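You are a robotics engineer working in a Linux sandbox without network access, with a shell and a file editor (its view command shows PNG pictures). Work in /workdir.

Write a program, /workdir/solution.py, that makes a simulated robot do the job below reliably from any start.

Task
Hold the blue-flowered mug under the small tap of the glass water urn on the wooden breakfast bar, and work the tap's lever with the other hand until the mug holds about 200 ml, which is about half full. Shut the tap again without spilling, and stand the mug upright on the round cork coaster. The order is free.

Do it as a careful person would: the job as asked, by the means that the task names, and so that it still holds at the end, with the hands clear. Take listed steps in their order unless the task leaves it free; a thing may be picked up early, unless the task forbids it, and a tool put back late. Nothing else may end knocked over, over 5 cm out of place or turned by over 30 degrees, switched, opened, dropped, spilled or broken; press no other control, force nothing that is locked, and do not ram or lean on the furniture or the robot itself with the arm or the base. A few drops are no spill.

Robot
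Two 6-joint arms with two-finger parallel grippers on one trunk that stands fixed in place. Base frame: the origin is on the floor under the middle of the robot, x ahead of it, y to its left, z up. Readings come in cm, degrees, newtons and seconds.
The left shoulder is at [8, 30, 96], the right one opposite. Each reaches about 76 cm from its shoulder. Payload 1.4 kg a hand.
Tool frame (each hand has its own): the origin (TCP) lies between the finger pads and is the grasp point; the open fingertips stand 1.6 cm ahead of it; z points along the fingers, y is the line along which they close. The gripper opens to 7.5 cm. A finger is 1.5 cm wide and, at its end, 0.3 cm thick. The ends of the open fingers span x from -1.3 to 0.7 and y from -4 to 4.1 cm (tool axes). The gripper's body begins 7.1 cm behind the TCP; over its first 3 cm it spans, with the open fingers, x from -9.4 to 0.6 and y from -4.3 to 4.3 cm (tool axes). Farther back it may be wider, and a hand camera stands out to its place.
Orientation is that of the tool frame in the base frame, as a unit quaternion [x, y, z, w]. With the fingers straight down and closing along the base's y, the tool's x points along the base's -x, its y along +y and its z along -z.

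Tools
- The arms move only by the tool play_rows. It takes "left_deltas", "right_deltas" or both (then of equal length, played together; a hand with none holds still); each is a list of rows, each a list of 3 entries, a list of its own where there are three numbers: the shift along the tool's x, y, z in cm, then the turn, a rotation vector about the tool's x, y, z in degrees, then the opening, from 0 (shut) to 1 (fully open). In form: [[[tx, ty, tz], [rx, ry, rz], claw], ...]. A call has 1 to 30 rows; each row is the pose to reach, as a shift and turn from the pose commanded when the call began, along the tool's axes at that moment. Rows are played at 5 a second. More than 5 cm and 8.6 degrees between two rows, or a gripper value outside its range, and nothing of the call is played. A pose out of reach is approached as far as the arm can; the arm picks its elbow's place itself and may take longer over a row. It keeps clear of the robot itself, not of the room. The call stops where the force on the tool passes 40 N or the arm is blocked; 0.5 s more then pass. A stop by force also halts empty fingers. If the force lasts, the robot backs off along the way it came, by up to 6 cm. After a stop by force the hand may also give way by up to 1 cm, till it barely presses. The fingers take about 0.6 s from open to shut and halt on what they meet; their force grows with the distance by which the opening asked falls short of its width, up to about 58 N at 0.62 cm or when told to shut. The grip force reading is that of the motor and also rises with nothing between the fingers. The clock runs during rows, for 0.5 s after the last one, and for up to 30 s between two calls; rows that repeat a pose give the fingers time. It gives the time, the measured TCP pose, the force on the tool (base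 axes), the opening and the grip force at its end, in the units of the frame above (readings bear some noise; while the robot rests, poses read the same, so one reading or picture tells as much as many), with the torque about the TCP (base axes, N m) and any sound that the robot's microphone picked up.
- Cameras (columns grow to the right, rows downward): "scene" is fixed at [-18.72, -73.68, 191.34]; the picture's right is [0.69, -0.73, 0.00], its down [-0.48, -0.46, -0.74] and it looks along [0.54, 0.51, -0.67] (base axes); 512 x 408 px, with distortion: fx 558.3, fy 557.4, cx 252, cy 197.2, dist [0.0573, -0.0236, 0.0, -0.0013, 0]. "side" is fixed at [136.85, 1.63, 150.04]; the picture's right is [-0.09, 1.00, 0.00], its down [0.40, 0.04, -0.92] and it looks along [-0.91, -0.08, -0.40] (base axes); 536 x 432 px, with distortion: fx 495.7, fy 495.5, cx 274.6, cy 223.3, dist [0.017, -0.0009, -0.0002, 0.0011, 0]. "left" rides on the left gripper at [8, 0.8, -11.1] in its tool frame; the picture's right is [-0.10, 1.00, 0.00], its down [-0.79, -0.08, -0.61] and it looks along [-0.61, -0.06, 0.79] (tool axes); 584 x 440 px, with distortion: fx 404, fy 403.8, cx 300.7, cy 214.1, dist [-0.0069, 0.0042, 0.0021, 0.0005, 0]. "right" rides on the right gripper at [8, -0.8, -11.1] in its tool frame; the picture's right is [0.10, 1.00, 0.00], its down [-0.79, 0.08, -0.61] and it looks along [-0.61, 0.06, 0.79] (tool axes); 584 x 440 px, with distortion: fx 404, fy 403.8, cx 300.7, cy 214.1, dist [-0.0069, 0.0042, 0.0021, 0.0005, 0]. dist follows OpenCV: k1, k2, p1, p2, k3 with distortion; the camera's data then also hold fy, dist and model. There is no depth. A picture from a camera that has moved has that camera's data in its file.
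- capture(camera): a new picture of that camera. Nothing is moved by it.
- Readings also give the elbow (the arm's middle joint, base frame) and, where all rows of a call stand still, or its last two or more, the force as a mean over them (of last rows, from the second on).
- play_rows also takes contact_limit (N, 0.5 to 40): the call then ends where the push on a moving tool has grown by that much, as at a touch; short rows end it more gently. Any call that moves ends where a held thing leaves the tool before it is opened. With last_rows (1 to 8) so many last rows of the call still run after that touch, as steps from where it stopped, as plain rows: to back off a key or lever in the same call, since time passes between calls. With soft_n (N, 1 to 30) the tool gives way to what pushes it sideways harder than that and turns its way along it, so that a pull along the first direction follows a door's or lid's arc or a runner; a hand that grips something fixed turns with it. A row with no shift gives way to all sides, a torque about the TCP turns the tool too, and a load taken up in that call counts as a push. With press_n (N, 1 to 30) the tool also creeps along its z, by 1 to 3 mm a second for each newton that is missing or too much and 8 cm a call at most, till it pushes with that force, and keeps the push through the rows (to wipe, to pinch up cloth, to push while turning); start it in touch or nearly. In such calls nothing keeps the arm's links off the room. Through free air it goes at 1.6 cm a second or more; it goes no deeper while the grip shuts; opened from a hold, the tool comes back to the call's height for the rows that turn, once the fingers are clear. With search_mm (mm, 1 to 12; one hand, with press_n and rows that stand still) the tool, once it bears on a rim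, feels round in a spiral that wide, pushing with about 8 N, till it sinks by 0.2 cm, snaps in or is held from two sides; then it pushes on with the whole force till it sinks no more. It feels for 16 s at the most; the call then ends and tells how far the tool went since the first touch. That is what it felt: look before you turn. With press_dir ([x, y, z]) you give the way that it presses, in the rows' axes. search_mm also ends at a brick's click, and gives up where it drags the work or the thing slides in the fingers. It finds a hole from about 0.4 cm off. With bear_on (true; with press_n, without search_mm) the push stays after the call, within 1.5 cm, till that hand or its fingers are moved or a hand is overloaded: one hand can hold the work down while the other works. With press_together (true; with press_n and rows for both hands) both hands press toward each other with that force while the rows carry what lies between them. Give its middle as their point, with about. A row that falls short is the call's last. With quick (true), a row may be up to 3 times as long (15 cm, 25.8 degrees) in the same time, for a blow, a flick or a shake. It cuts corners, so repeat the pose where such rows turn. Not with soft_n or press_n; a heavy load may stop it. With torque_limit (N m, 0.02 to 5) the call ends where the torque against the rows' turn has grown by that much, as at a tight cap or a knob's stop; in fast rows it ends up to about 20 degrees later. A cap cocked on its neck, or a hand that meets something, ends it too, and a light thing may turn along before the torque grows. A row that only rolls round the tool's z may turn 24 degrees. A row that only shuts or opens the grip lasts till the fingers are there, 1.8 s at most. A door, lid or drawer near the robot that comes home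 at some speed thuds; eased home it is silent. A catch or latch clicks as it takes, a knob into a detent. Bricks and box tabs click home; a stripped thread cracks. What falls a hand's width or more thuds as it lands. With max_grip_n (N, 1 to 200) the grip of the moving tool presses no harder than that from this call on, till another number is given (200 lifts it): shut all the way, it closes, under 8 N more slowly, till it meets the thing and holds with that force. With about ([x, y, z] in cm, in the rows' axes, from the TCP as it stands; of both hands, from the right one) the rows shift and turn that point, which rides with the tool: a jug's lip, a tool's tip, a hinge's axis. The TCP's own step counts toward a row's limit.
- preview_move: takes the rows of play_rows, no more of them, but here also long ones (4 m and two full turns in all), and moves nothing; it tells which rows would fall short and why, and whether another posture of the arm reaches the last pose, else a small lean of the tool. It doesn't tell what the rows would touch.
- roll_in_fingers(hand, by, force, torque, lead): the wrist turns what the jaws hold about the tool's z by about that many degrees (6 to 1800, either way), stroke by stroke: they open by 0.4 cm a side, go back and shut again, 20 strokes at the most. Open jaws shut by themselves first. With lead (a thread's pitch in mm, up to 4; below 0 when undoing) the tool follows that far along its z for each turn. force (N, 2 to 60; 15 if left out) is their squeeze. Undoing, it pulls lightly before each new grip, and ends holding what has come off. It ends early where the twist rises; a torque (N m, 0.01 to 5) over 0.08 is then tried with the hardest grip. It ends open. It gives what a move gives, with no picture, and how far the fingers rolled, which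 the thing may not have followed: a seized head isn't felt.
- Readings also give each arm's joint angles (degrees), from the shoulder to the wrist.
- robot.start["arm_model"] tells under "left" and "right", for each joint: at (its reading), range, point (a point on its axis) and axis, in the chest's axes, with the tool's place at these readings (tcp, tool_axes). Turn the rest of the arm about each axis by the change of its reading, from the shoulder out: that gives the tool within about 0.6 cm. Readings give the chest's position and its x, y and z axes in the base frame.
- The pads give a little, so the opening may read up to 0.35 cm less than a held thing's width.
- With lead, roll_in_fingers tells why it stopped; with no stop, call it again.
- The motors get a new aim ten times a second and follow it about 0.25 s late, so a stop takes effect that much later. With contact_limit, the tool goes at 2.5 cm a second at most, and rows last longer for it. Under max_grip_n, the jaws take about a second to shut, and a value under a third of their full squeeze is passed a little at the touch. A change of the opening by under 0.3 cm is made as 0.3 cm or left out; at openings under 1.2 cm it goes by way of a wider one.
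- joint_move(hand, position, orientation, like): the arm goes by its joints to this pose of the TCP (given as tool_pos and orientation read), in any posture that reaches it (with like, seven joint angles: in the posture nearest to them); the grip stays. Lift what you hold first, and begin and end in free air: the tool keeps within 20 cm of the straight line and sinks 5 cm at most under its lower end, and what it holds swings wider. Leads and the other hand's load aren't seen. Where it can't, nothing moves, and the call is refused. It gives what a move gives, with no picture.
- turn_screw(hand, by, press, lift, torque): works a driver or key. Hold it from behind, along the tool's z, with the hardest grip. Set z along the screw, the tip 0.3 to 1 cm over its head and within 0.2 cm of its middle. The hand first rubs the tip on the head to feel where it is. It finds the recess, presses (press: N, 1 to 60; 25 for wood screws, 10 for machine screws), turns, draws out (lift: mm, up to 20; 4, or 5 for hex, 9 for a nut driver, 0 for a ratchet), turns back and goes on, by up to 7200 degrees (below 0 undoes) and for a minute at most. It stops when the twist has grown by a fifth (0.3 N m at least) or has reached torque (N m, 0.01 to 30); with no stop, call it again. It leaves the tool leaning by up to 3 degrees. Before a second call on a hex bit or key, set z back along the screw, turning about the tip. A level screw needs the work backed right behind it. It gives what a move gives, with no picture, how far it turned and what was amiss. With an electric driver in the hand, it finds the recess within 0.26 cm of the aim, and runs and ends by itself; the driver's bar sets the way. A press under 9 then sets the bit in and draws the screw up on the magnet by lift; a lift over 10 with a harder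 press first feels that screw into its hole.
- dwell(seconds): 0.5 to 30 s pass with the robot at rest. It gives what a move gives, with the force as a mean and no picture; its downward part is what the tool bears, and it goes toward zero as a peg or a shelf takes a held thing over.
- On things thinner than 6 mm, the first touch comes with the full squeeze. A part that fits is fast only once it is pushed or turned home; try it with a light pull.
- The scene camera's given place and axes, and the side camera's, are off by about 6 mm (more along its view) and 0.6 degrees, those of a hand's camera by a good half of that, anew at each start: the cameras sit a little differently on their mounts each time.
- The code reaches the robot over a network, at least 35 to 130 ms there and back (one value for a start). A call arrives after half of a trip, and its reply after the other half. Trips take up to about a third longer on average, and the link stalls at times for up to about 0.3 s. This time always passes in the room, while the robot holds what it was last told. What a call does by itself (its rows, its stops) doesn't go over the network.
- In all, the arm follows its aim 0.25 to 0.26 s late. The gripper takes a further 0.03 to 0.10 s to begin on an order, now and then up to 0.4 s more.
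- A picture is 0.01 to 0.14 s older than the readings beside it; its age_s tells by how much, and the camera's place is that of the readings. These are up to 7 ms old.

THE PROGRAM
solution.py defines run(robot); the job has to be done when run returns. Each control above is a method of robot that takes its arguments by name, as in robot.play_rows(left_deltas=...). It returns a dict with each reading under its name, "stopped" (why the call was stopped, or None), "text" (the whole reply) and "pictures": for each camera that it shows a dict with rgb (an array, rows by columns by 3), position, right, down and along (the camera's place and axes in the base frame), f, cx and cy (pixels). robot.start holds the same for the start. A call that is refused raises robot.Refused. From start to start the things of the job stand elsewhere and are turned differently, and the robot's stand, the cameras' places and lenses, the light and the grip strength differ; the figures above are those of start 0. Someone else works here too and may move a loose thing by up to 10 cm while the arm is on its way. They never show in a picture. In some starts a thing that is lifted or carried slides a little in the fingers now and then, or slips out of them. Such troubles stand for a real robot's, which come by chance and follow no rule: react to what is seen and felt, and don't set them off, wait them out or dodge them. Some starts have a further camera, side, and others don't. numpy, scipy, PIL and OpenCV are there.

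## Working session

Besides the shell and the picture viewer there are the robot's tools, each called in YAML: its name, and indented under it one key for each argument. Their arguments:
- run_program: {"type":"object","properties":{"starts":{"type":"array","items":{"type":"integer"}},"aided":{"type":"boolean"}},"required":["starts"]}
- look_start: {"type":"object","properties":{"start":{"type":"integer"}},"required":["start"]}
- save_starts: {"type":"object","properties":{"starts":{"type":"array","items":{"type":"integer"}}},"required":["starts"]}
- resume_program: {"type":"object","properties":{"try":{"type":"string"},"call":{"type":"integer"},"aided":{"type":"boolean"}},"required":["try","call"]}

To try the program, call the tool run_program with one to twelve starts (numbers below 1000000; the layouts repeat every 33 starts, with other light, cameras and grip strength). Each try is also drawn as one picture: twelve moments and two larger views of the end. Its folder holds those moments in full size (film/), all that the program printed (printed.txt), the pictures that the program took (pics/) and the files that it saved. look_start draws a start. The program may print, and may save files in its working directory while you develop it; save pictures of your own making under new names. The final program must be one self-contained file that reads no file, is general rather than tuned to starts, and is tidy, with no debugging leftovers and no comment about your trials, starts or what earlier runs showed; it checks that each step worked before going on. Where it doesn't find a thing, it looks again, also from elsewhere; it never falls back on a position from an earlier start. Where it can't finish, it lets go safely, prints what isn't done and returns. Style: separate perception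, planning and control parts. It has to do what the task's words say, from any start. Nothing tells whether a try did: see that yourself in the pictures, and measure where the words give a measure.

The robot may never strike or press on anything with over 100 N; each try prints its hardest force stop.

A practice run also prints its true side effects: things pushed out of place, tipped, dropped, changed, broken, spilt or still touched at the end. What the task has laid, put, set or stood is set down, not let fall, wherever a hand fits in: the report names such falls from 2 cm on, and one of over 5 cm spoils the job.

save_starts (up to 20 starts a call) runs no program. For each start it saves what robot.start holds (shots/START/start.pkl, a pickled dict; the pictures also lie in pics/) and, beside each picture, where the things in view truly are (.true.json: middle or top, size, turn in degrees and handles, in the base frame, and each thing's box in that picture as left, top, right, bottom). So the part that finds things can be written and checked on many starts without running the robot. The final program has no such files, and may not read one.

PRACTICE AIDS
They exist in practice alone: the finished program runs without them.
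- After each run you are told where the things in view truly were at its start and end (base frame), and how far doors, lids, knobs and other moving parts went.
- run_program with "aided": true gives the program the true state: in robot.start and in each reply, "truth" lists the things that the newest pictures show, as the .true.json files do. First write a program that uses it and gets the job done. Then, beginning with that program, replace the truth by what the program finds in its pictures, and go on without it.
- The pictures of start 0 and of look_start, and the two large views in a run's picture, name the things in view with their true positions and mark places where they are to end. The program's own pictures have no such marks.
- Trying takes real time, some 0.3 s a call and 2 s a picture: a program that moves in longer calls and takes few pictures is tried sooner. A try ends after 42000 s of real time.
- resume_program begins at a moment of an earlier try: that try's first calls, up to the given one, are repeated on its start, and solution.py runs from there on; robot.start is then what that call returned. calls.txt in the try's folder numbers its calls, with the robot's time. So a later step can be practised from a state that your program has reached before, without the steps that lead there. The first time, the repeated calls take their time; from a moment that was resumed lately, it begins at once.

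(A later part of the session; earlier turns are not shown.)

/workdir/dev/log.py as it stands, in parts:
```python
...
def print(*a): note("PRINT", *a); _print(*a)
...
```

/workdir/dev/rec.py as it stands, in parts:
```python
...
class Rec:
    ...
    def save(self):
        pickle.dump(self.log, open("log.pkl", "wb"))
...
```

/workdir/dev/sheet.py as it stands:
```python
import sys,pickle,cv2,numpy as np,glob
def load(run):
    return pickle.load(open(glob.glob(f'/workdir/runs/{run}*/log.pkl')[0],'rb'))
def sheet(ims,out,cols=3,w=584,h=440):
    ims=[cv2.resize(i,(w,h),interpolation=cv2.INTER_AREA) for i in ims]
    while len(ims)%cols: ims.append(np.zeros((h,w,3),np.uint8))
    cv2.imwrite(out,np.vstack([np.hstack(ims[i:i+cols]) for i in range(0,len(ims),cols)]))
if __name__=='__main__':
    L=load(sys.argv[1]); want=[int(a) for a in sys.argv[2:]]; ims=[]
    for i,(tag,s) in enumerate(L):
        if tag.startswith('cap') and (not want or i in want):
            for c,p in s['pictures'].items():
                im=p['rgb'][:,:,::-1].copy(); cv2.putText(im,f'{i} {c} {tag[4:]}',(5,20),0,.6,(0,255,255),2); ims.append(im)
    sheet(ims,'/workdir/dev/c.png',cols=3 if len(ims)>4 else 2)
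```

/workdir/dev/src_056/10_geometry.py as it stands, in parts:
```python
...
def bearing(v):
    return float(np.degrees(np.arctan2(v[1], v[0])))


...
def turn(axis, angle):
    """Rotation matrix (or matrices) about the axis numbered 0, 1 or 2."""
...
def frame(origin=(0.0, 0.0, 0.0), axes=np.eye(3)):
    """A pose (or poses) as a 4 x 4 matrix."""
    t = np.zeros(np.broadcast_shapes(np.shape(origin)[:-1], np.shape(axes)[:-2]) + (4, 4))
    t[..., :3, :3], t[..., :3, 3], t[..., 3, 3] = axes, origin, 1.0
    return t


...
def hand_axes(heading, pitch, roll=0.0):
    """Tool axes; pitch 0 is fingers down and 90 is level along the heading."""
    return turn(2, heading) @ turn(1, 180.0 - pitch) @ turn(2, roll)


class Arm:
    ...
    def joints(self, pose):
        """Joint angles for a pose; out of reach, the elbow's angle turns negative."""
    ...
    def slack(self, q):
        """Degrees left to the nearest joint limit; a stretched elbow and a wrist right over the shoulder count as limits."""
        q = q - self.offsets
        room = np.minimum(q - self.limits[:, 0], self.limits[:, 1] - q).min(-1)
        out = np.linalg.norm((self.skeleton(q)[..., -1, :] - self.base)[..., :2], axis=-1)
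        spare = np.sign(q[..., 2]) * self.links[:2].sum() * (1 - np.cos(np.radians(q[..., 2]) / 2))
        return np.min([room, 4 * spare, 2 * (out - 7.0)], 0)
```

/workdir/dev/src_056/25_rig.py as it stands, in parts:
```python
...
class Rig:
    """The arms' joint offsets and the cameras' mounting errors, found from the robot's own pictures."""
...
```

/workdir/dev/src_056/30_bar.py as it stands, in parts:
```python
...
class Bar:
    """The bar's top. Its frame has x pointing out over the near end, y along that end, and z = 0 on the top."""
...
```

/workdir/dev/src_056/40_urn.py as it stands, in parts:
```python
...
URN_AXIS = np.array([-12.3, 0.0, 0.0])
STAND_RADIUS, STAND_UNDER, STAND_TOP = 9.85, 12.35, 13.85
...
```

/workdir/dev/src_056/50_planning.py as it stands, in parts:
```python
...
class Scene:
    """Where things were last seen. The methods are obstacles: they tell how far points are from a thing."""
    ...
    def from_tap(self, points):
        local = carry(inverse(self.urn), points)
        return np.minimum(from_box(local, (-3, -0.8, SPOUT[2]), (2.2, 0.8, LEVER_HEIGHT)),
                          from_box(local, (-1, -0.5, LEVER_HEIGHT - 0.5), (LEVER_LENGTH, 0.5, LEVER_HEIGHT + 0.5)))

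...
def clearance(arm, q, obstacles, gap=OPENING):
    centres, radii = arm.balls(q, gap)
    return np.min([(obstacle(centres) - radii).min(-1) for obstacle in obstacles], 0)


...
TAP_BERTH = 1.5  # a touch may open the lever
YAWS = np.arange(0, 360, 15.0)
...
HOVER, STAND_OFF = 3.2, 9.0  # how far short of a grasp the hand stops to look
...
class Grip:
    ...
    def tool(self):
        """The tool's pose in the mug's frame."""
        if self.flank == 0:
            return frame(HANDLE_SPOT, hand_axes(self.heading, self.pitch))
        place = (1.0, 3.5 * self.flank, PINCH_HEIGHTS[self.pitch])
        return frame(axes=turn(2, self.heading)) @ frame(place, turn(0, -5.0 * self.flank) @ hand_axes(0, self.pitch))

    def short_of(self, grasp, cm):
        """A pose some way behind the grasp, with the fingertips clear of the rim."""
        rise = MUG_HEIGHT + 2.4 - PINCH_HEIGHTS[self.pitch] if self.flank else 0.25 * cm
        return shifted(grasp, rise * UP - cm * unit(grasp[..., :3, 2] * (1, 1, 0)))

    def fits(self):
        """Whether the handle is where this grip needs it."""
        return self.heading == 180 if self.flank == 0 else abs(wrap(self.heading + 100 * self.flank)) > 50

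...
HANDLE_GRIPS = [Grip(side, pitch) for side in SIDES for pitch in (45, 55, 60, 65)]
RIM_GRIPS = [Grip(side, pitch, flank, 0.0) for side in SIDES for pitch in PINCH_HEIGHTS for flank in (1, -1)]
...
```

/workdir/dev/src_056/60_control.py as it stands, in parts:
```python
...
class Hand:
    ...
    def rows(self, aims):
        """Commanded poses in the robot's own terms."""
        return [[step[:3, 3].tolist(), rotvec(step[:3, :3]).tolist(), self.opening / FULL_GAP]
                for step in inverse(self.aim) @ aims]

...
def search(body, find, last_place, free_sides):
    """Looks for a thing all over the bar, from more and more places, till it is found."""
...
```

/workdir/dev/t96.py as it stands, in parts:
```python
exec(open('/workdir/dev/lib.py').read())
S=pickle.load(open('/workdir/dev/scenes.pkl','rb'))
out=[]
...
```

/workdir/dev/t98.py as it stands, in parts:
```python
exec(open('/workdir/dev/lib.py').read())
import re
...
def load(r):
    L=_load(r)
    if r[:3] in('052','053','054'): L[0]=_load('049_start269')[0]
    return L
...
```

run_program:
  starts: [424,425,426,427,428,429,430,431,432,433,434,435]
  aided: false

```text
start 424: the program ran to its end; ended at 223 s after 132 calls; force stops 0; side effects: none; picture: runs/056_start424/film.png
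truly, at the start (base frame, cm): floral mug middle [63.4, -20.2, 100.0], turned 174.0 degrees; cork coaster middle [57.4, 17.0, 95.3], turned 79.0 degrees; water filter urn tap middle [51.6, -4.0, 113.1], turned to 0.0 degrees (shut 0.0, open 80.0)
truly, at the end (base frame, cm): floral mug middle [55.6, 18.9, 100.7], turned 124.0 degrees; cork coaster middle [57.4, 17.0, 95.3], turned 79.0 degrees; water filter urn tap middle [51.6, -3.9, 113.1], turned to -0.0 degrees (shut 0.0, open 80.0)
truly, parts that move: water filter urn tap turns from 0 (shut) to 80 (open) degrees: 0 at the start, 0 to 34.8 on the way, -0 at the end
The mug stands on the coaster with about 203 ml of water.

start 425: the program ran to its end; ended at 352 s after 213 calls; force stops 0; side effects: none; picture: runs/056_start425/film.png
truly, at the start (base frame, cm): floral mug middle [62.1, -29.4, 100.0], turned -107.0 degrees; cork coaster middle [70.8, 9.9, 95.3], turned -145.0 degrees; water filter urn tap middle [57.2, -9.0, 113.1], turned to 0.0 degrees (shut 0.0, open 80.0); water filter urn middle [68.8, -9.0, 107.5], turned -90.0 degrees
truly, at the end (base frame, cm): floral mug middle [69.0, 11.2, 100.7], turned 133.0 degrees; cork coaster middle [70.8, 9.9, 95.3], turned -145.0 degrees; water filter urn tap middle [57.2, -9.1, 113.1], turned to -0.0 degrees (shut 0.0, open 80.0)
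truly, parts that move: water filter urn tap turns from 0 (shut) to 80 (open) degrees: 0 at the start, 0 to 35 on the way, -0 at the end
Could not fill the mug this time, as the mug has slipped.
Could not fill the mug this time, as a move ended early (stopped in row 2 (left hand): the held thing left the tool; the commanded pose is now the measured one).
Could not fill the mug this time, as the mug has slipped.
The mug stands on the coaster with about 197 ml of water.

start 426: the program ran to its end; ended at 243 s after 151 calls; force stops 0; side effects: none; picture: runs/056_start426/film.png
truly, at the start (base frame, cm): floral mug middle [52.3, -28.9, 100.0], turned 180.0 degrees; cork coaster middle [58.4, 12.7, 95.3], turned -114.0 degrees; water filter urn tap middle [57.9, -7.5, 113.1], turned to 0.0 degrees (shut 0.0, open 80.0)
truly, at the end (base frame, cm): floral mug middle [57.0, 14.2, 100.7], turned 120.0 degrees; cork coaster middle [58.4, 12.7, 95.3], turned -114.0 degrees; water filter urn tap middle [57.9, -7.2, 113.1], turned to -0.0 degrees (shut 0.0, open 80.0)
truly, parts that move: water filter urn tap turns from 0 (shut) to 80 (open) degrees: 0 at the start, 0 to 34.9 on the way, -0 at the end
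Could not fill the mug this time, as the mug is not where it was.
The mug stands on the coaster with about 197 ml of water.

start 427: the program ran to its end; ended at 263 s after 170 calls; force stops 0; side effects: none; picture: runs/056_start427/film.png
truly, at the start (base frame, cm): floral mug middle [69.2, -32.3, 100.0], turned -78.0 degrees; cork coaster middle [49.2, 12.8, 95.3], turned -157.0 degrees; water filter urn tap middle [57.9, -1.6, 113.1], turned to 0.0 degrees (shut 0.0, open 80.0)
truly, at the end (base frame, cm): floral mug middle [47.8, 14.3, 100.7], turned 121.0 degrees; cork coaster middle [49.2, 12.8, 95.3], turned -157.0 degrees
truly, parts that move: water filter urn tap turns from 0 (shut) to 80 (open) degrees: 0 at the start, 0 to 34.6 on the way, -0 at the end
The mug stands on the coaster with about 208 ml of water.

start 428: the program ran to its end; ended at 366 s after 220 calls; force stops 0; side effects: none; picture: runs/056_start428/film.png
truly, at the start (base frame, cm): floral mug middle [64.7, -21.8, 100.0], turned 171.0 degrees; cork coaster middle [55.6, 20.4, 95.3], turned 38.0 degrees
truly, at the end (base frame, cm): floral mug middle [54.1, 22.0, 100.7], turned 125.0 degrees; cork coaster middle [55.6, 20.4, 95.3], turned 38.0 degrees
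truly, parts that move: water filter urn tap turns from 0 (shut) to 80 (open) degrees: 0 at the start, 0 to 35.4 on the way, -0 at the end
Could not fill the mug this time, as a move ended early (stopped in row 8 (right hand): the held thing left the tool; the commanded pose is now the measured one).
Could not fill the mug this time, as the mug has slipped.
Could not fill the mug this time, as the mug has slid too far in the fingers.
The mug stands on the coaster with about 201 ml of water.

start 429: the program ran to its end; ended at 327 s after 188 calls; force stops 0; side effects: none; picture: runs/056_start429/film.png
truly, at the start (base frame, cm): floral mug middle [62.4, -31.7, 100.0], turned 22.0 degrees; cork coaster middle [69.8, 10.4, 95.3], turned -142.0 degrees; water filter urn tap middle [57.9, -13.4, 113.1], turned to 0.0 degrees (shut 0.0, open 80.0)
truly, at the end (base frame, cm): floral mug middle [67.8, 11.0, 100.7], turned 165.0 degrees; cork coaster middle [69.8, 10.4, 95.3], turned -142.0 degrees; water filter urn tap middle [57.9, -13.3, 113.1], turned to -0.0 degrees (shut 0.0, open 80.0)
truly, parts that move: water filter urn tap turns from 0 (shut) to 80 (open) degrees: 0 at the start, 0 to 34.8 on the way, -0 at the end
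Could not fill the mug this time, as the mug is not where it was.
Could not stand it on the coaster this time, as a move ended early (stopped in row 7 (left hand): the held thing left the tool; the commanded pose is now the measured one).
The mug stands on the coaster with about 208 ml of water.

start 430: the program ran to its end; ended at 207 s after 125 calls; force stops 0; side effects: none; picture: runs/056_start430/film.png
truly, at the start (base frame, cm): floral mug middle [52.1, -19.6, 100.0], turned 46.0 degrees; cork coaster middle [51.1, 13.4, 95.3], turned -102.0 degrees
truly, at the end (base frame, cm): floral mug middle [50.2, 15.0, 100.7], turned 109.0 degrees; cork coaster middle [51.1, 13.4, 95.3], turned -102.0 degrees
truly, parts that move: water filter urn tap turns from 0 (shut) to 80 (open) degrees: 0 at the start, 0 to 34.6 on the way, -0 at the end
The mug stands on the coaster with about 199 ml of water.

start 431: the program ran to its end; ended at 294 s after 178 calls; force stops 0; side effects: none; picture: runs/056_start431/film.png
truly, at the start (base frame, cm): floral mug middle [59.1, -29.1, 100.0], turned 133.0 degrees; cork coaster middle [60.2, 8.3, 95.3], turned -79.0 degrees; water filter urn tap middle [53.8, -9.0, 113.1], turned to 0.0 degrees (shut 0.0, open 80.0)
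truly, at the end (base frame, cm): floral mug middle [59.0, 10.1, 100.7], turned 114.0 degrees; cork coaster middle [60.2, 8.3, 95.3], turned -79.0 degrees; water filter urn tap middle [53.8, -8.9, 113.1], turned to -0.0 degrees (shut 0.0, open 80.0)
truly, parts that move: water filter urn tap turns from 0 (shut) to 80 (open) degrees: 0 at the start, 0 to 35 on the way, -0 at the end
Could not fill the mug this time, as the mug has slipped.
Could not fill the mug this time, as the mug has slid too far in the fingers.
The mug stands on the coaster with about 199 ml of water.

start 432: the program ran to its end; ended at 357 s after 224 calls; force stops 0; side effects: none; picture: runs/056_start432/film.png
truly, at the start (base frame, cm): floral mug middle [58.5, -23.8, 100.0], turned 156.0 degrees; cork coaster middle [64.4, 19.6, 95.3], turned -172.0 degrees
truly, at the end (base frame, cm): floral mug middle [63.2, 20.6, 100.7], turned 125.0 degrees; cork coaster middle [64.4, 19.6, 95.3], turned -172.0 degrees
truly, parts that move: water filter urn tap turns from 0 (shut) to 80 (open) degrees: 0 at the start, 0 to 34.1 on the way, -0 at the end
Could not fill the mug this time, as the mug has slid too far in the fingers.
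Could not fill the mug this time, as a move ended early (stopped in row 2 (left hand): the held thing left the tool; the commanded pose is now the measured one).
Could not stand it on the coaster this time, as a move ended early (stopped in row 10 (left hand): the held thing left the tool; the commanded pose is now the measured one).
The mug stands on the coaster with about 203 ml of water.

start 433: the program ran to its end; ended at 275 s after 169 calls; force stops 0; side effects: none; picture: runs/056_start433/film.png
truly, at the start (base frame, cm): floral mug middle [61.1, -15.7, 100.0], turned -141.0 degrees; cork coaster middle [48.9, 24.3, 95.3], turned 95.0 degrees; water filter urn tap middle [57.9, 11.8, 113.1], turned to 0.0 degrees (shut 0.0, open 80.0)
truly, at the end (base frame, cm): floral mug middle [47.3, 25.7, 100.7], turned 133.0 degrees; cork coaster middle [48.9, 24.3, 95.3], turned 95.0 degrees; water filter urn tap middle [57.8, 12.6, 113.1], turned to -0.0 degrees (shut 0.0, open 80.0)
truly, parts that move: water filter urn tap turns from 0 (shut) to 80 (open) degrees: 0 at the start, 0 to 34.2 on the way, -0 at the end
Could not fill the mug this time, as the mug has slipped.
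The mug stands on the coaster with about 208 ml of water.

start 434: the program ran to its end; ended at 273 s after 165 calls; force stops 0; side effects: none; picture: runs/056_start434/film.png
truly, at the start (base frame, cm): floral mug middle [59.8, -17.2, 100.0], turned 97.0 degrees; cork coaster middle [55.4, 21.9, 95.3], turned -172.0 degrees; water filter urn tap middle [49.0, 1.0, 113.1], turned to 0.0 degrees (shut 0.0, open 80.0)
truly, at the end (base frame, cm): floral mug middle [53.4, 23.2, 100.7], turned 135.0 degrees; cork coaster middle [55.4, 21.9, 95.3], turned -172.0 degrees; water filter urn tap middle [48.9, 1.5, 113.1], turned to -0.0 degrees (shut 0.0, open 80.0)
truly, parts that move: water filter urn tap turns from 0 (shut) to 80 (open) degrees: 0 at the start, 0 to 34.4 on the way, -0 at the end
Could not fill the mug this time, as the mug has slipped.
The mug stands on the coaster with about 201 ml of water.

start 435: the program ran to its end; ended at 258 s after 158 calls; force stops 0; side effects: none; picture: runs/056_start435/film.png
truly, at the start (base frame, cm): floral mug middle [64.7, -26.9, 100.0], turned -167.0 degrees; cork coaster middle [74.9, 15.4, 95.3], turned 105.0 degrees
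truly, at the end (base frame, cm): floral mug middle [73.3, 16.6, 100.7], turned 139.0 degrees; cork coaster middle [74.9, 15.4, 95.3], turned 105.0 degrees; water filter urn tap middle [62.9, -9.8, 113.1], turned to -0.0 degrees (shut 0.0, open 80.0)
truly, parts that move: water filter urn tap turns from 0 (shut) to 80 (open) degrees: 0 at the start, 0 to 34.8 on the way, -0 at the end
Could not fill the mug this time, as the mug is not where it was.
The mug stands on the coaster with about 203 ml of water.
```

```bash
cd /workdir && cat > dev/ends.py <<'E'
import sys,glob
from PIL import Image,ImageDraw
fs=sorted(glob.glob(f'/workdir/runs/{sys.argv[1]}*/film.png')); o=Image.new('RGB',(4*400,3*320))
for k,f in enumerate(fs):
    im=Image.open(f); W,H=im.size; t=im.crop((69,600,571,1000)).resize((400,320),Image.LANCZOS); ImageDraw.Draw(t).text((4,4),f.split('/')[-2],fill='yellow'); o.paste(t,((k%4)*400,(k//4)*320))
o.save('/workdir/dev/c.png')
E
python3 dev/ends.py 056; python3 - <<'E'
import numpy as np
D=[(424,55.6,18.9,124,57.4,17.0),(425,69.0,11.2,133,70.8,9.9),(426,57.0,14.2,120,58.4,12.7),(427,47.8,14.3,121,49.2,12.8),(428,54.1,22.0,125,55.6,20.4),(429,67.8,11.0,165,69.8,10.4),(430,50.2,15.0,109,51.1,13.4),(431,59.0,10.1,114,60.2,8.3),(432,63.2,20.6,125,64.4,19.6),(433,47.3,25.7,133,48.9,24.3),(434,53.4,23.2,135,55.4,21.9),(435,73.3,16.6,139,74.9,15.4)]
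print([(k,round(float(np.hypot(x-2*np.cos(np.radians(a))-cx,y-2*np.sin(np.radians(a))-cy)),1)) for k,x,y,a,cx,cy in D])
E
```

```text
[(424, 0.7), (425, 0.5), (426, 0.5), (427, 0.4), (428, 0.4), (429, 0.1), (430, 0.4), (431, 0.4), (432, 0.6), (433, 0.2), (434, 0.6), (435, 0.1)]
```

View /workdir/dev/c.png

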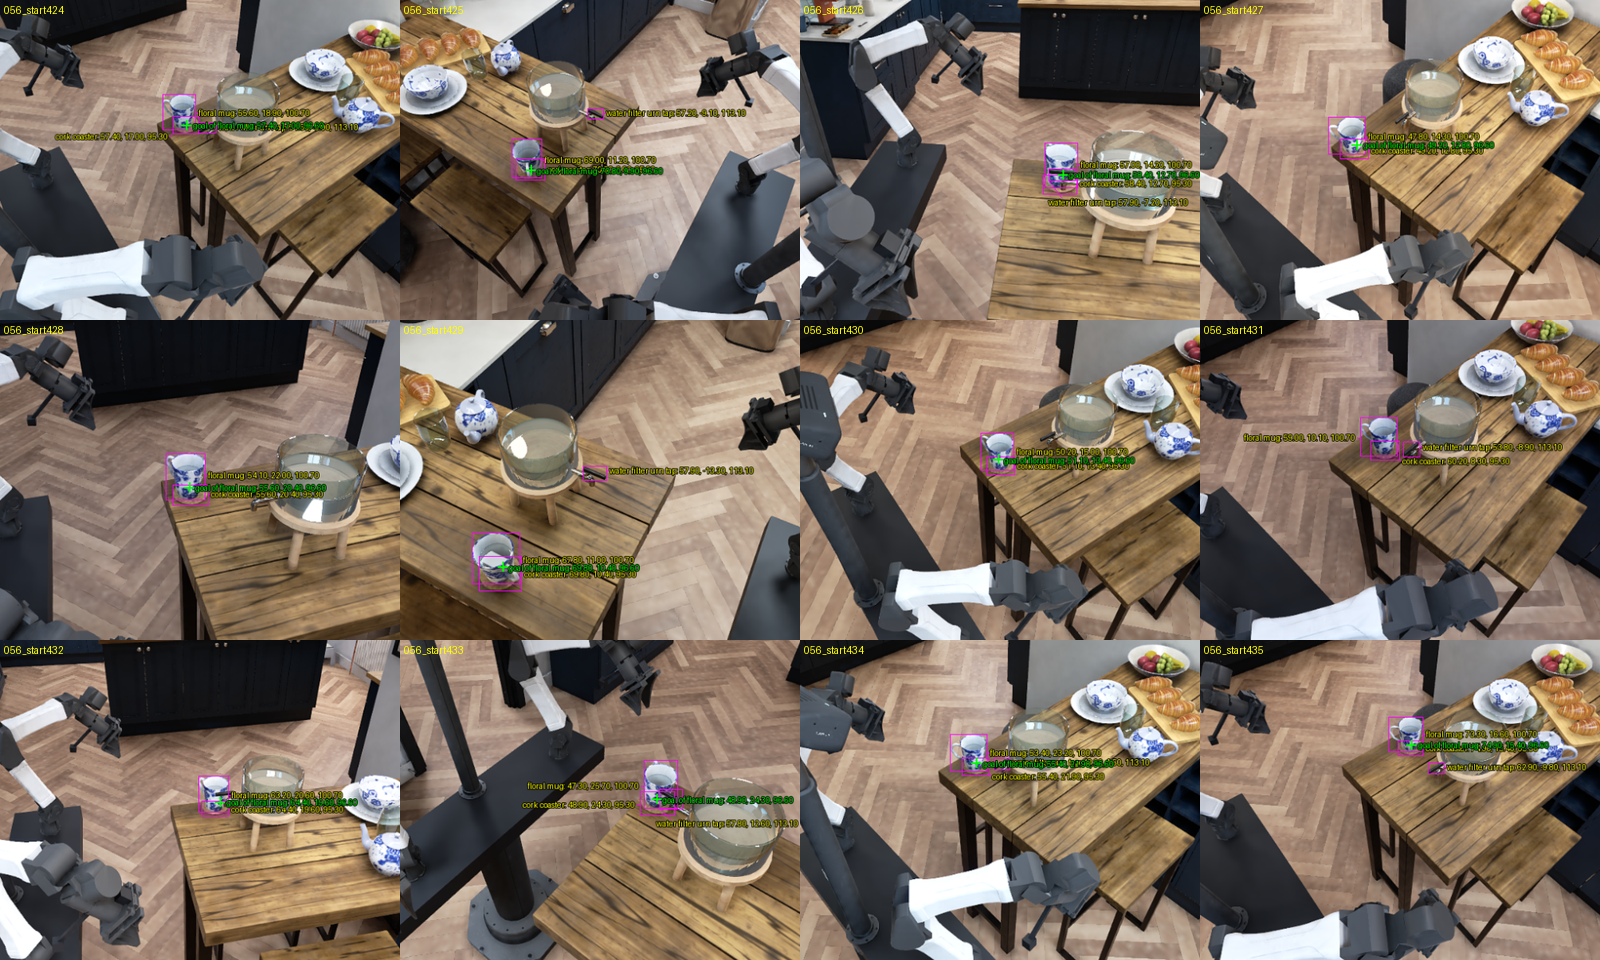

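run_program:
  starts: [436,437,438,439,440,441,442,443,444,445,446,447]
  aided: false

```text
start 436: the program ran to its end; ended at 217 s after 135 calls; force stops 0; side effects: none; picture: runs/057_start436/film.png
truly, at the start (base frame, cm): floral mug middle [65.1, -22.4, 100.0], turned 159.0 degrees; cork coaster middle [67.0, 14.7, 95.3], turned 15.0 degrees
truly, at the end (base frame, cm): floral mug middle [64.9, 16.0, 100.7], turned 135.0 degrees; cork coaster middle [67.0, 14.7, 95.3], turned 15.0 degrees
truly, parts that move: water filter urn tap turns from 0 (shut) to 80 (open) degrees: 0 at the start, 0 to 35.5 on the way, -0 at the end
The mug stands on the coaster with about 197 ml of water.

start 437: the program ran to its end; ended at 358 s after 209 calls; force stops 0; side effects: none; picture: runs/057_start437/film.png
truly, at the start (base frame, cm): floral mug middle [56.7, -32.7, 100.0], turned -33.0 degrees; cork coaster middle [75.3, 12.9, 95.3], turned -63.0 degrees; water filter urn tap middle [60.4, -7.4, 113.1], turned to 0.0 degrees (shut 0.0, open 80.0)
truly, at the end (base frame, cm): floral mug middle [73.2, 13.4, 100.7], turned 165.0 degrees; cork coaster middle [75.3, 12.9, 95.3], turned -63.0 degrees
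truly, parts that move: water filter urn tap turns from 0 (shut) to 80 (open) degrees: 0 at the start, 0 to 20.6 on the way, -0 at the end
Could not fill the mug this time, as the mug is not where it was.
Could not fill the mug this time, as the mug has slipped.
The mug stands on the coaster with about 201 ml of water.

start 438: the program ran to its end; ended at 270 s after 171 calls; force stops 0; side effects: none; picture: runs/057_start438/film.png
truly, at the start (base frame, cm): floral mug middle [59.5, -22.9, 100.0], turned -47.0 degrees; cork coaster middle [63.1, 14.1, 95.3], turned 107.0 degrees
truly, at the end (base frame, cm): floral mug middle [61.6, 15.7, 100.7], turned 126.0 degrees; cork coaster middle [63.1, 14.1, 95.3], turned 108.0 degrees
truly, parts that move: water filter urn tap turns from 0 (shut) to 80 (open) degrees: 0 at the start, 0 to 35 on the way, -0 at the end
Could not fill the mug this time, as the mug is not where it was.
The mug stands on the coaster with about 203 ml of water.

start 439: the program ran to its end; ended at 374 s after 148 calls; force stops 0; side effects: none; picture: runs/057_start439/film.png
truly, at the start (base frame, cm): floral mug middle [71.0, -1.3, 100.0], turned 22.0 degrees; cork coaster middle [68.5, 35.4, 95.3], turned -55.0 degrees; water filter urn tap middle [57.9, 16.5, 113.1], turned to 0.0 degrees (shut 0.0, open 80.0)
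truly, at the end (base frame, cm): floral mug middle [76.8, -0.9, 100.0], turned 25.0 degrees; cork coaster middle [68.5, 35.4, 95.3], turned -55.0 degrees; water filter urn tap middle [57.9, 16.5, 113.1], turned to 0.0 degrees (shut 0.0, open 80.0)
truly, parts that move: water filter urn tap turns from 0 (shut) to 80 (open) degrees: 0 at the start, 0 to 0 on the way, 0 at the end
Could not fill the mug this time, as the mug is not where it was.
Could not fill the mug this time, as the hands have no way to bring the mug there.
Could not fill the mug this time, as the hands have no way to bring the mug there.
Could not fill the mug this time, as the hands have no way to bring the mug there.
Could not fill the mug this time, as the hands have no way to bring the mug there.
Could not fill the mug this time, as the hands have no way to bring the mug there.
Could not fill the mug this time, as the hands have no way to bring the mug there.
Could not fill the mug this time, as the hands have no way to bring the mug there.
Could not fill the mug this time, as the hands have no way to bring the mug there.
Could not fill the mug this time, as the hands have no way to bring the mug there.
Could not fill the mug this time, as the hands have no way to bring the mug there.
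Could not fill the mug this time, as the hands have no way to bring the mug there.
Could not fill the mug this time, as the hands have no way to bring the mug there.
Could not fill the mug this time, as the hands have no way to bring the mug there.
Could not fill the mug this time, as the hands have no way to bring the mug there.
Could not fill the mug this time, as the hands have no way to bring the mug there.
Not done: fill the mug; stand it on the coaster.

start 440: the program ran to its end; ended at 300 s after 186 calls; force stops 0; side effects: none; picture: runs/057_start440/film.png
truly, at the start (base frame, cm): floral mug middle [60.3, -24.2, 100.0], turned -70.0 degrees; cork coaster middle [74.1, 18.5, 95.3], turned -111.0 degrees
truly, at the end (base frame, cm): floral mug middle [72.5, 19.6, 100.7], turned 145.0 degrees; cork coaster middle [74.1, 18.5, 95.3], turned -111.0 degrees
truly, parts that move: water filter urn tap turns from 0 (shut) to 80 (open) degrees: 0 at the start, 0 to 34.5 on the way, -0 at the end
Could not fill the mug this time, as the mug is not where it was.
The mug stands on the coaster with about 205 ml of water.

start 441: the program ran to its end; ended at 297 s after 175 calls; force stops 0; side effects: none; picture: runs/057_start441/film.png
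truly, at the start (base frame, cm): floral mug middle [66.3, -41.5, 100.0], turned -30.0 degrees; cork coaster middle [63.7, -1.5, 95.3], turned -82.0 degrees; water filter urn tap middle [54.6, -19.0, 113.1], turned to 0.0 degrees (shut 0.0, open 80.0); water filter urn middle [66.2, -19.0, 107.5], turned -90.0 degrees
truly, at the end (base frame, cm): floral mug middle [62.0, 0.3, 100.7], turned 128.0 degrees; cork coaster middle [63.7, -1.5, 95.3], turned -82.0 degrees; water filter urn tap middle [54.6, -19.0, 113.1], turned to -0.0 degrees (shut 0.0, open 80.0); water filter urn middle [66.2, -19.0, 107.5], turned -90.0 degrees
truly, parts that move: water filter urn tap turns from 0 (shut) to 80 (open) degrees: 0 at the start, 0 to 34.9 on the way, -0 at the end
Could not fill the mug this time, as the mug is not where it was.
The mug stands on the coaster with about 201 ml of water.

start 442: the program ran to its end; ended at 175 s after 103 calls; force stops 0; side effects: none; picture: runs/057_start442/film.png
truly, at the start (base frame, cm): floral mug middle [61.9, -16.7, 100.0], turned 147.0 degrees; cork coaster middle [54.6, 11.2, 95.3], turned -78.0 degrees
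truly, at the end (base frame, cm): floral mug middle [53.1, 12.6, 100.7], turned 124.0 degrees; cork coaster middle [54.6, 11.2, 95.3], turned -78.0 degrees
truly, parts that move: water filter urn tap turns from 0 (shut) to 80 (open) degrees: 0 at the start, 0 to 35.1 on the way, -0 at the end
The mug stands on the coaster with about 199 ml of water.

start 443: the program ran to its end; ended at 223 s after 139 calls; force stops 0; side effects: none; picture: runs/057_start443/film.png
truly, at the start (base frame, cm): floral mug middle [60.4, -20.7, 100.0], turned -178.0 degrees; cork coaster middle [53.8, 23.6, 95.3], turned -14.0 degrees; water filter urn tap middle [49.0, 1.0, 113.1], turned to 0.0 degrees (shut 0.0, open 80.0)
truly, at the end (base frame, cm): floral mug middle [51.9, 24.7, 100.7], turned 136.0 degrees; cork coaster middle [53.8, 23.6, 95.3], turned -14.0 degrees; water filter urn tap middle [49.0, 1.3, 113.1], turned to -0.0 degrees (shut 0.0, open 80.0)
truly, parts that move: water filter urn tap turns from 0 (shut) to 80 (open) degrees: 0 at the start, 0 to 35 on the way, -0 at the end
The mug stands on the coaster with about 195 ml of water.

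start 444: the program ran to its end; ended at 244 s after 142 calls; force stops 0; side effects: none; picture: runs/057_start444/film.png
truly, at the start (base frame, cm): floral mug middle [54.6, -19.8, 100.0], turned -97.0 degrees; cork coaster middle [68.7, 19.9, 95.3], turned 99.0 degrees
truly, at the end (base frame, cm): floral mug middle [66.4, 21.0, 100.7], turned 141.0 degrees; cork coaster middle [68.7, 19.9, 95.3], turned 99.0 degrees
truly, parts that move: water filter urn tap turns from 0 (shut) to 80 (open) degrees: 0 at the start, 0 to 35.6 on the way, -0 at the end
The mug stands on the coaster with about 214 ml of water.

start 445: the program ran to its end; ended at 259 s after 163 calls; force stops 0; side effects: none; picture: runs/057_start445/film.png
truly, at the start (base frame, cm): floral mug middle [51.9, -15.2, 100.0], turned -4.0 degrees; cork coaster middle [54.0, 19.7, 95.3], turned 61.0 degrees; water filter urn tap middle [48.1, 1.0, 113.1], turned to 0.0 degrees (shut 0.0, open 80.0)
truly, at the end (base frame, cm): floral mug middle [52.8, 21.4, 100.7], turned 119.0 degrees; cork coaster middle [54.0, 19.7, 95.3], turned 61.0 degrees; water filter urn tap middle [48.0, 1.5, 113.1], turned to -0.0 degrees (shut 0.0, open 80.0)
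truly, parts that move: water filter urn tap turns from 0 (shut) to 80 (open) degrees: 0 at the start, 0 to 34.7 on the way, -0 at the end
The mug stands on the coaster with about 201 ml of water.

start 446: the program ran to its end; ended at 238 s after 140 calls; force stops 0; side effects: none; picture: runs/057_start446/film.png
truly, at the start (base frame, cm): floral mug middle [51.2, -23.0, 100.0], turned 8.0 degrees; cork coaster middle [49.5, 13.9, 95.3], turned 106.0 degrees
truly, at the end (base frame, cm): floral mug middle [48.1, 15.5, 100.7], turned 119.0 degrees; cork coaster middle [49.5, 13.9, 95.3], turned 106.0 degrees
truly, parts that move: water filter urn tap turns from 0 (shut) to 80 (open) degrees: 0 at the start, 0 to 34.7 on the way, -0 at the end
The mug stands on the coaster with about 208 ml of water.

start 447: the program ran to its end; ended at 346 s after 222 calls; force stops 0; side effects: none; picture: runs/057_start447/film.png
truly, at the start (base frame, cm): floral mug middle [53.0, -27.2, 100.0], turned -2.0 degrees; cork coaster middle [70.9, 17.1, 95.3], turned -36.0 degrees; water filter urn tap middle [58.4, -0.4, 113.1], turned to 0.0 degrees (shut 0.0, open 80.0)
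truly, at the end (base frame, cm): floral mug middle [68.8, 17.6, 100.7], turned 162.0 degrees; cork coaster middle [70.8, 17.1, 95.3], turned -36.0 degrees
truly, parts that move: water filter urn tap turns from 0 (shut) to 80 (open) degrees: 0 at the start, 0 to 21 on the way, -0 at the end
The mug stands on the coaster with about 201 ml of water.
```

View /workdir/runs/057_start439/film.png

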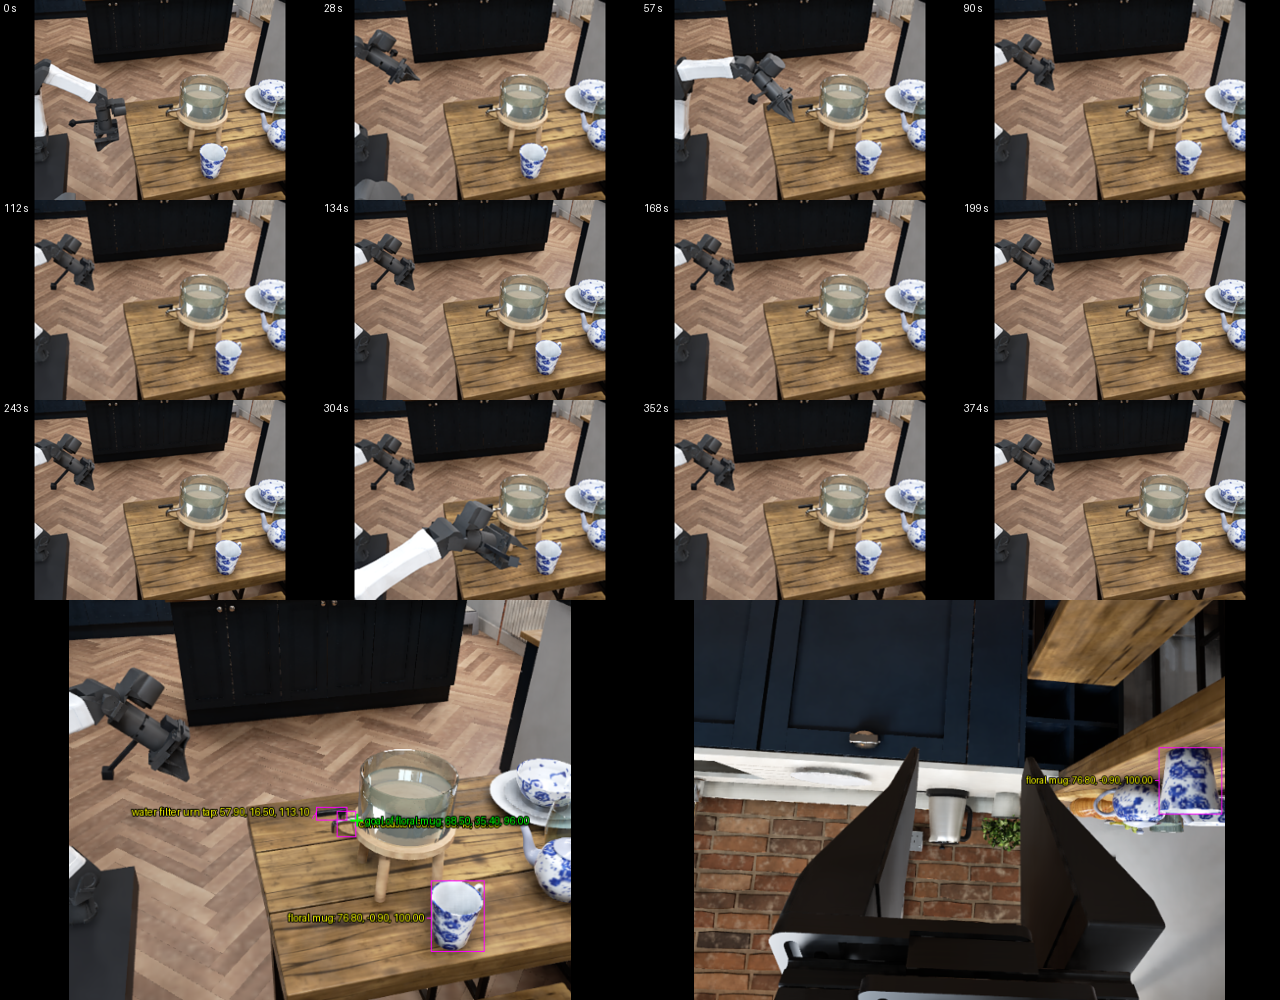

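```bash
cd /workdir && cat > dev/t99.py <<'E'
exec(open('/workdir/dev/lib.py').read())
S=pickle.load(open('/workdir/dev/scenes.pkl','rb'))
name,bp,u,c,m=S[10]; rig=Rig(pickle.load(open('/workdir/shots/10/start.pkl','rb')))
print(u[:3,3],bearing(u[:3,0]),m[:3,3],bearing(m[:3,0]),STAND_RADIUS,URN_AXIS)
m=frame((75.0,-1.75,u[2,3]),turn(2,25.)); sc=Scene(Bar(bp),u,c,m)
for g in HANDLE_GRIPS+RIM_GRIPS:
    arm=rig.arms[g.side]; rows=[]
    for h in ([180] if not g.flank else YAWS):
        t=replace(g,heading=h)
        if not t.fits(): continue
        G=m@t.tool(); P=np.array([G,t.short_of(G,HOVER),t.short_of(G,STAND_OFF)]); q=arm.joints(P)
        sl=arm.slack(q); room=clearance(arm,q,[sc.from_furniture,lambda p: sc.from_tap(p)-TAP_BERTH])
        rows.append((round(float(sl[:2].min()),1),h,sl.round(1).tolist(),room.round(1).tolist()))
    print(g.side,g.pitch,g.flank,sorted(rows)[::-1][:2])
E
python3 dev/t99.py; grep -n "Roadmap\|no way" -r dev/t8*.py dev/t7*.py | head
```

```text
[59.81 16.81 95.13] 179.33186041329836 [69.66 -1.94 95.09] 22.000000068682116 9.85 [-12.3   0.    0. ]
left 45 0 [(-206.2, 180, [-193.9, -206.2, -228.7], [9.6, 9.4, 9.2])]
left 55 0 [(-215.9, 180, [-203.6, -215.9, -238.2], [8.8, 8.7, 8.5])]
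left 60 0 [(-220.0, 180, [-207.7, -220.0, -242.3], [8.4, 8.3, 8.1])]
left 65 0 [(-223.6, 180, [-211.3, -223.6, -245.8], [8.0, 7.9, 7.7])]
right 45 0 [(-227.3, 180, [-211.8, -227.3, -254.4], [14.4, 14.4, 14.4])]
right 55 0 [(-238.7, 180, [-223.5, -238.7, -265.3], [13.9, 13.9, 13.9])]
right 60 0 [(-243.4, 180, [-228.3, -243.4, -269.9], [13.6, 13.6, 13.6])]
right 65 0 [(-247.6, 180, [-232.6, -247.6, -273.8], [13.4, 13.4, 13.4])]
left 50 1 [(-71.2, np.float64(330.0), [-71.2, -68.7, -48.3], [13.0, 15.2, 16.5]), (-72.7, np.float64(345.0), [-72.7, -71.8, -55.6], [13.4, 15.6, 17.0])]
left 50 -1 [(-71.2, np.float64(285.0), [-71.2, -69.2, -50.0], [13.3, 15.2, 14.3]), (-72.3, np.float64(300.0), [-72.3, -69.4, -48.1], [13.5, 15.5, 14.9])]
left 62 1 [(-54.8, np.float64(330.0), [-54.8, -49.1, -20.7], [12.8, 14.7, 7.6]), (-56.7, np.float64(315.0), [-56.7, -50.5, -20.6], [12.3, 14.1, 5.0])]
left 62 -1 [(-55.3, np.float64(285.0), [-55.3, -50.4, -24.8], [12.8, 14.3, 4.5]), (-55.4, np.float64(300.0), [-55.4, -49.2, -18.5], [13.1, 14.8, 5.6])]
left 74 1 [(-36.6, np.float64(330.0), [-36.6, -25.7, 8.7], [9.9, 9.4, 0.7]), (-38.4, np.float64(315.0), [-38.4, -26.5, 9.7], [8.6, 6.6, -2.8])]
left 74 -1 [(-36.9, np.float64(300.0), [-36.9, -24.9, 10.4], [9.4, 7.5, 2.0]), (-37.8, np.float64(285.0), [-37.8, -28.1, 6.1], [7.8, 5.5, -1.2])]
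right 50 1 [(-66.3, np.float64(15.0), [-66.3, -63.8, -41.9], [17.1, 19.2, 20.5]), (-67.3, np.float64(30.0), [-67.3, -66.3, -48.7], [17.4, 19.6, 21.0])]
right 50 -1 [(-66.5, np.float64(330.0), [-66.5, -64.8, -45.2], [17.3, 19.2, 20.1]), (-67.0, np.float64(345.0), [-67.0, -64.2, -41.8], [17.6, 19.5, 20.6])]
right 62 1 [(-48.8, np.float64(15.0), [-48.8, -42.7, -7.0], [16.9, 18.7, 10.1]), (-51.6, np.float64(30.0), [-51.6, -47.8, -24.8], [17.4, 19.2, 17.9])]
right 62 -1 [(-49.2, np.float64(345.0), [-49.2, -42.7, -4.9], [17.2, 18.8, 11.9]), (-49.9, np.float64(330.0), [-49.9, -45.1, -17.3], [16.9, 18.4, 14.5])]
right 74 1 [(-28.3, np.float64(15.0), [-28.3, -14.4, 14.4], [15.5, 9.5, 8.0]), (-31.4, np.float64(0.0), [-31.4, -17.5, 14.2], [15.7, 11.2, 5.7])]
right 74 -1 [(-28.5, np.float64(345.0), [-28.5, -13.8, 15.3], [16.3, 13.2, 5.9]), (-30.7, np.float64(330.0), [-30.7, -20.0, 9.8], [15.9, 15.5, 5.6])]
```

```bash
cd /workdir && cat > dev/t99.py <<'E'
exec(open('/workdir/dev/lib.py').read())
S=pickle.load(open('/workdir/dev/scenes.pkl','rb'))
name,bp,u,c,m=S[10]; rig=Rig(pickle.load(open('/workdir/shots/10/start.pkl','rb')))
arm=rig.arms['right']; print(arm.base,arm.jut,arm.links,arm.tool,arm.limits)
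def farthest(pitch,z,x,y,elbow=14):
    best=(0,)
    for h in range(-30,31,5):
        d=np.arange(55,85,.1); G=frame(np.c_[arm.base[0]+d,np.full(len(d),arm.base[1]),np.full(len(d),95.)],turn(2,float(h)))@frame((x,y,z),hand_axes(0,pitch))
        q=arm.joints(G); ok=q[:,2]>elbow
        if ok.any(): best=max(best,(round(d[ok].max(),1),h))
    return best
for p,z,x in ((50,7.6,1),(62,8.8,1),(74,9.65,1),(74,9.65,0),(74,9.5,-1),(80,10,-1),(86,10.2,-1),(74,9.3,-2),(90,10.2,-1)):
    print(p,z,x,farthest(p,z,x,3.5),farthest(p,z,x,3.5,5))
print('need',np.hypot(75-arm.base[0],-1.75-arm.base[1]),'orig',np.hypot(*(m[:2,3]-arm.base[:2])))
print(sorted(round(float(np.hypot(*(S[k][4][:2,3]-arm.base[:2]))),1) for k in S))
E
python3 dev/t99.py; sed -n 1,56p src/25_rig.py
```

```text
[  6.01 -29.99  95.99] 2.0 [26.4  25.23  7.41] [ 4.39 -0.   16.63] [[-148.    148.  ]
 [ -88.02  117.98]
 [ -11.73  161.27]
 [ -74.24  101.76]
 [ -82.     82.  ]
 [-118.    118.  ]]
50 7.6 1 (np.float64(61.5), 20) (np.float64(61.9), 15)
62 8.8 1 (np.float64(66.3), 15) (np.float64(66.7), 15)
74 9.65 1 (np.float64(70.6), 15) (np.float64(71.0), 15)
74 9.65 0 (np.float64(71.6), 15) (np.float64(72.0), 10)
74 9.5 -1 (np.float64(72.6), 15) (np.float64(73.0), 15)
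80 10 -1 (np.float64(74.4), 10) (np.float64(74.7), 15)
86 10.2 -1 (np.float64(75.9), 10) (np.float64(76.2), 15)
74 9.3 -2 (np.float64(73.7), 10) (np.float64(74.1), 10)
90 10.2 -1 (np.float64(76.7), 15) (np.float64(77.1), 10)
need 74.54607769695197 orig 69.55926744689278
[34.3, 44.5, 45.5, 45.5, 46.5, 46.6, 46.7, 48.5, 49.7, 50.0, 52.1, 52.6, 54.0, 54.5, 54.9, 55.1, 55.4, 56.0, 56.7, 56.8, 57.1, 57.6, 58.3, 59.1, 59.7, 60.6, 63.4, 69.6]


# =====================================================================
# Perception: self-calibration
# =====================================================================

FINGER_BACK = np.array([(0.65, 0.0, 1.52), (0.65, 0.18, 1.52), (0.8, 0.36, 0.0), (0.8, 0.72, -1.7), (0.8, 1.56, -3.6)])
FINGER_EDGE = np.array([(-0.6, 0.0, 1.52), (-1.3, 0.0, 0.8), (-2.57, 0.0, -1.0), (-4.1, 0.0, -3.5)])


def finger_outline(gap):
    """The fingers' outline as the hand's own camera sees it, in the tool frame."""
    parts = [Edges.line(a, b, (0, 1, 0.5), 8) for a, b in zip(FINGER_BACK[1:], FINGER_BACK[2:])]
    parts += [Edges.line(a, b, (0, -1, 0), 8, seen=gap > 6) for a, b in zip(FINGER_EDGE, FINGER_EDGE[1:])]
    parts.append(Edges.line(FINGER_BACK[0], FINGER_BACK[1], (0, 0, 1), 3))
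    finger = Edges.join(parts).moved(frame((0, gap / 2, 0)))
    return Edges.join([finger, finger.moved(np.diag([1.0, -1.0, 1.0, 1.0]))])


def matched_sights(views):
    """Rays to the same spots in pairs of views, as (first view, second view, rays, rays)."""
    sift = cv2.SIFT_create(1800, contrastThreshold=0.015, enable_precise_upscale=True)
    found = []
    for view in views:
        mask = cv2.erode(np.isinf(view.range).astype(np.uint8), np.ones((15, 15), np.uint8))
        spots, codes = sift.detectAndCompute(cv2.cvtColor(view.rgb, cv2.COLOR_RGB2GRAY), mask)
        found.append((view.sights([s.pt for s in spots]), np.sqrt(codes / codes.sum(1, keepdims=True)))
                     if len(spots) > 20 else None)
    pairs = []
    for a, b in itertools.combinations([k for k, f in enumerate(found) if f], 2):
        if np.linalg.norm(views[a].eye - views[b].eye) < 2:
            continue
        alike = found[a][1] @ found[b][1].T
        best = alike.argmax(1)
        gaps = np.sqrt(np.maximum(2 - 2 * np.partition(alike, -2, axis=1)[:, -2:], 0))
        keep = (gaps[:, 1] < 0.78 * gaps[:, 0]) & (alike.argmax(0)[best] == np.arange(len(best)))
        first, second = found[a][0][keep], found[b][0][best[keep]]
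        if len(first) < 12:
            continue
        _, agree = cv2.findEssentialMat(first[:, :2] / first[:, 2:], second[:, :2] / second[:, 2:], np.eye(3),
                                        cv2.RANSAC, 0.999, 0.003)
        if agree is not None and agree.sum() >= 11:
            pick = np.flatnonzero(agree)
            pick = pick[np.linspace(0, len(pick) - 1, min(len(pick), 80)).astype(int)]
            pairs.append((a, b, first[pick], second[pick]))
    return pairs


class Rig:
    """The arms' joint offsets and the cameras' mounting errors, found from the robot's own pictures."""

    JOINT_SPREAD = (0.8, 0.5, 0.6, 3.0, 3.0, 4.0)
    HAND_SPREAD = (0.25, 0.25, 0.25, 0.2, 0.2, 0.4)
    FIXED_SPREAD = (0.4, 0.4, 0.4, 0.4, 0.4, 0.7)

    def __init__(self, start):
```

```bash
cd /workdir && python3 - <<'E'
# where moved mugs ended up in logged runs
import glob,re,numpy as np
out=[]
for f in sorted(glob.glob('runs/0[2-5]*/out.txt')):
    if f[5:8] in('052','053','054'): continue
    P=[]
    for l in open(f):
        if ' 0.0 gap' in l: break
        m=re.search(r'TRUE mug \[(.*?)\] yaw (\S+)',l)
        if m: P.append([float(x) for x in m.group(1).split()][:2])
    if P and np.hypot(*np.subtract(P[0],P[-1]))>3:
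        d=np.subtract(P[-1],P[0]); out.append((round(np.hypot(P[-1][0]-8,P[-1][1]+30),1),round(np.hypot(P[0][0]-8,P[0][1]+30),1),round(np.hypot(*d),1),f.split('/')[1][-8:]))
for o in sorted(set(out)): print(*o)
E
```

```text
42.2 44.5 6.2 start115
48.5 47.8 3.1 start140
53.8 46.3 7.5 start162
62.7 56.0 6.9 _start22
64.5 55.2 9.4 start311
65.2 59.2 6.0 _start32
```

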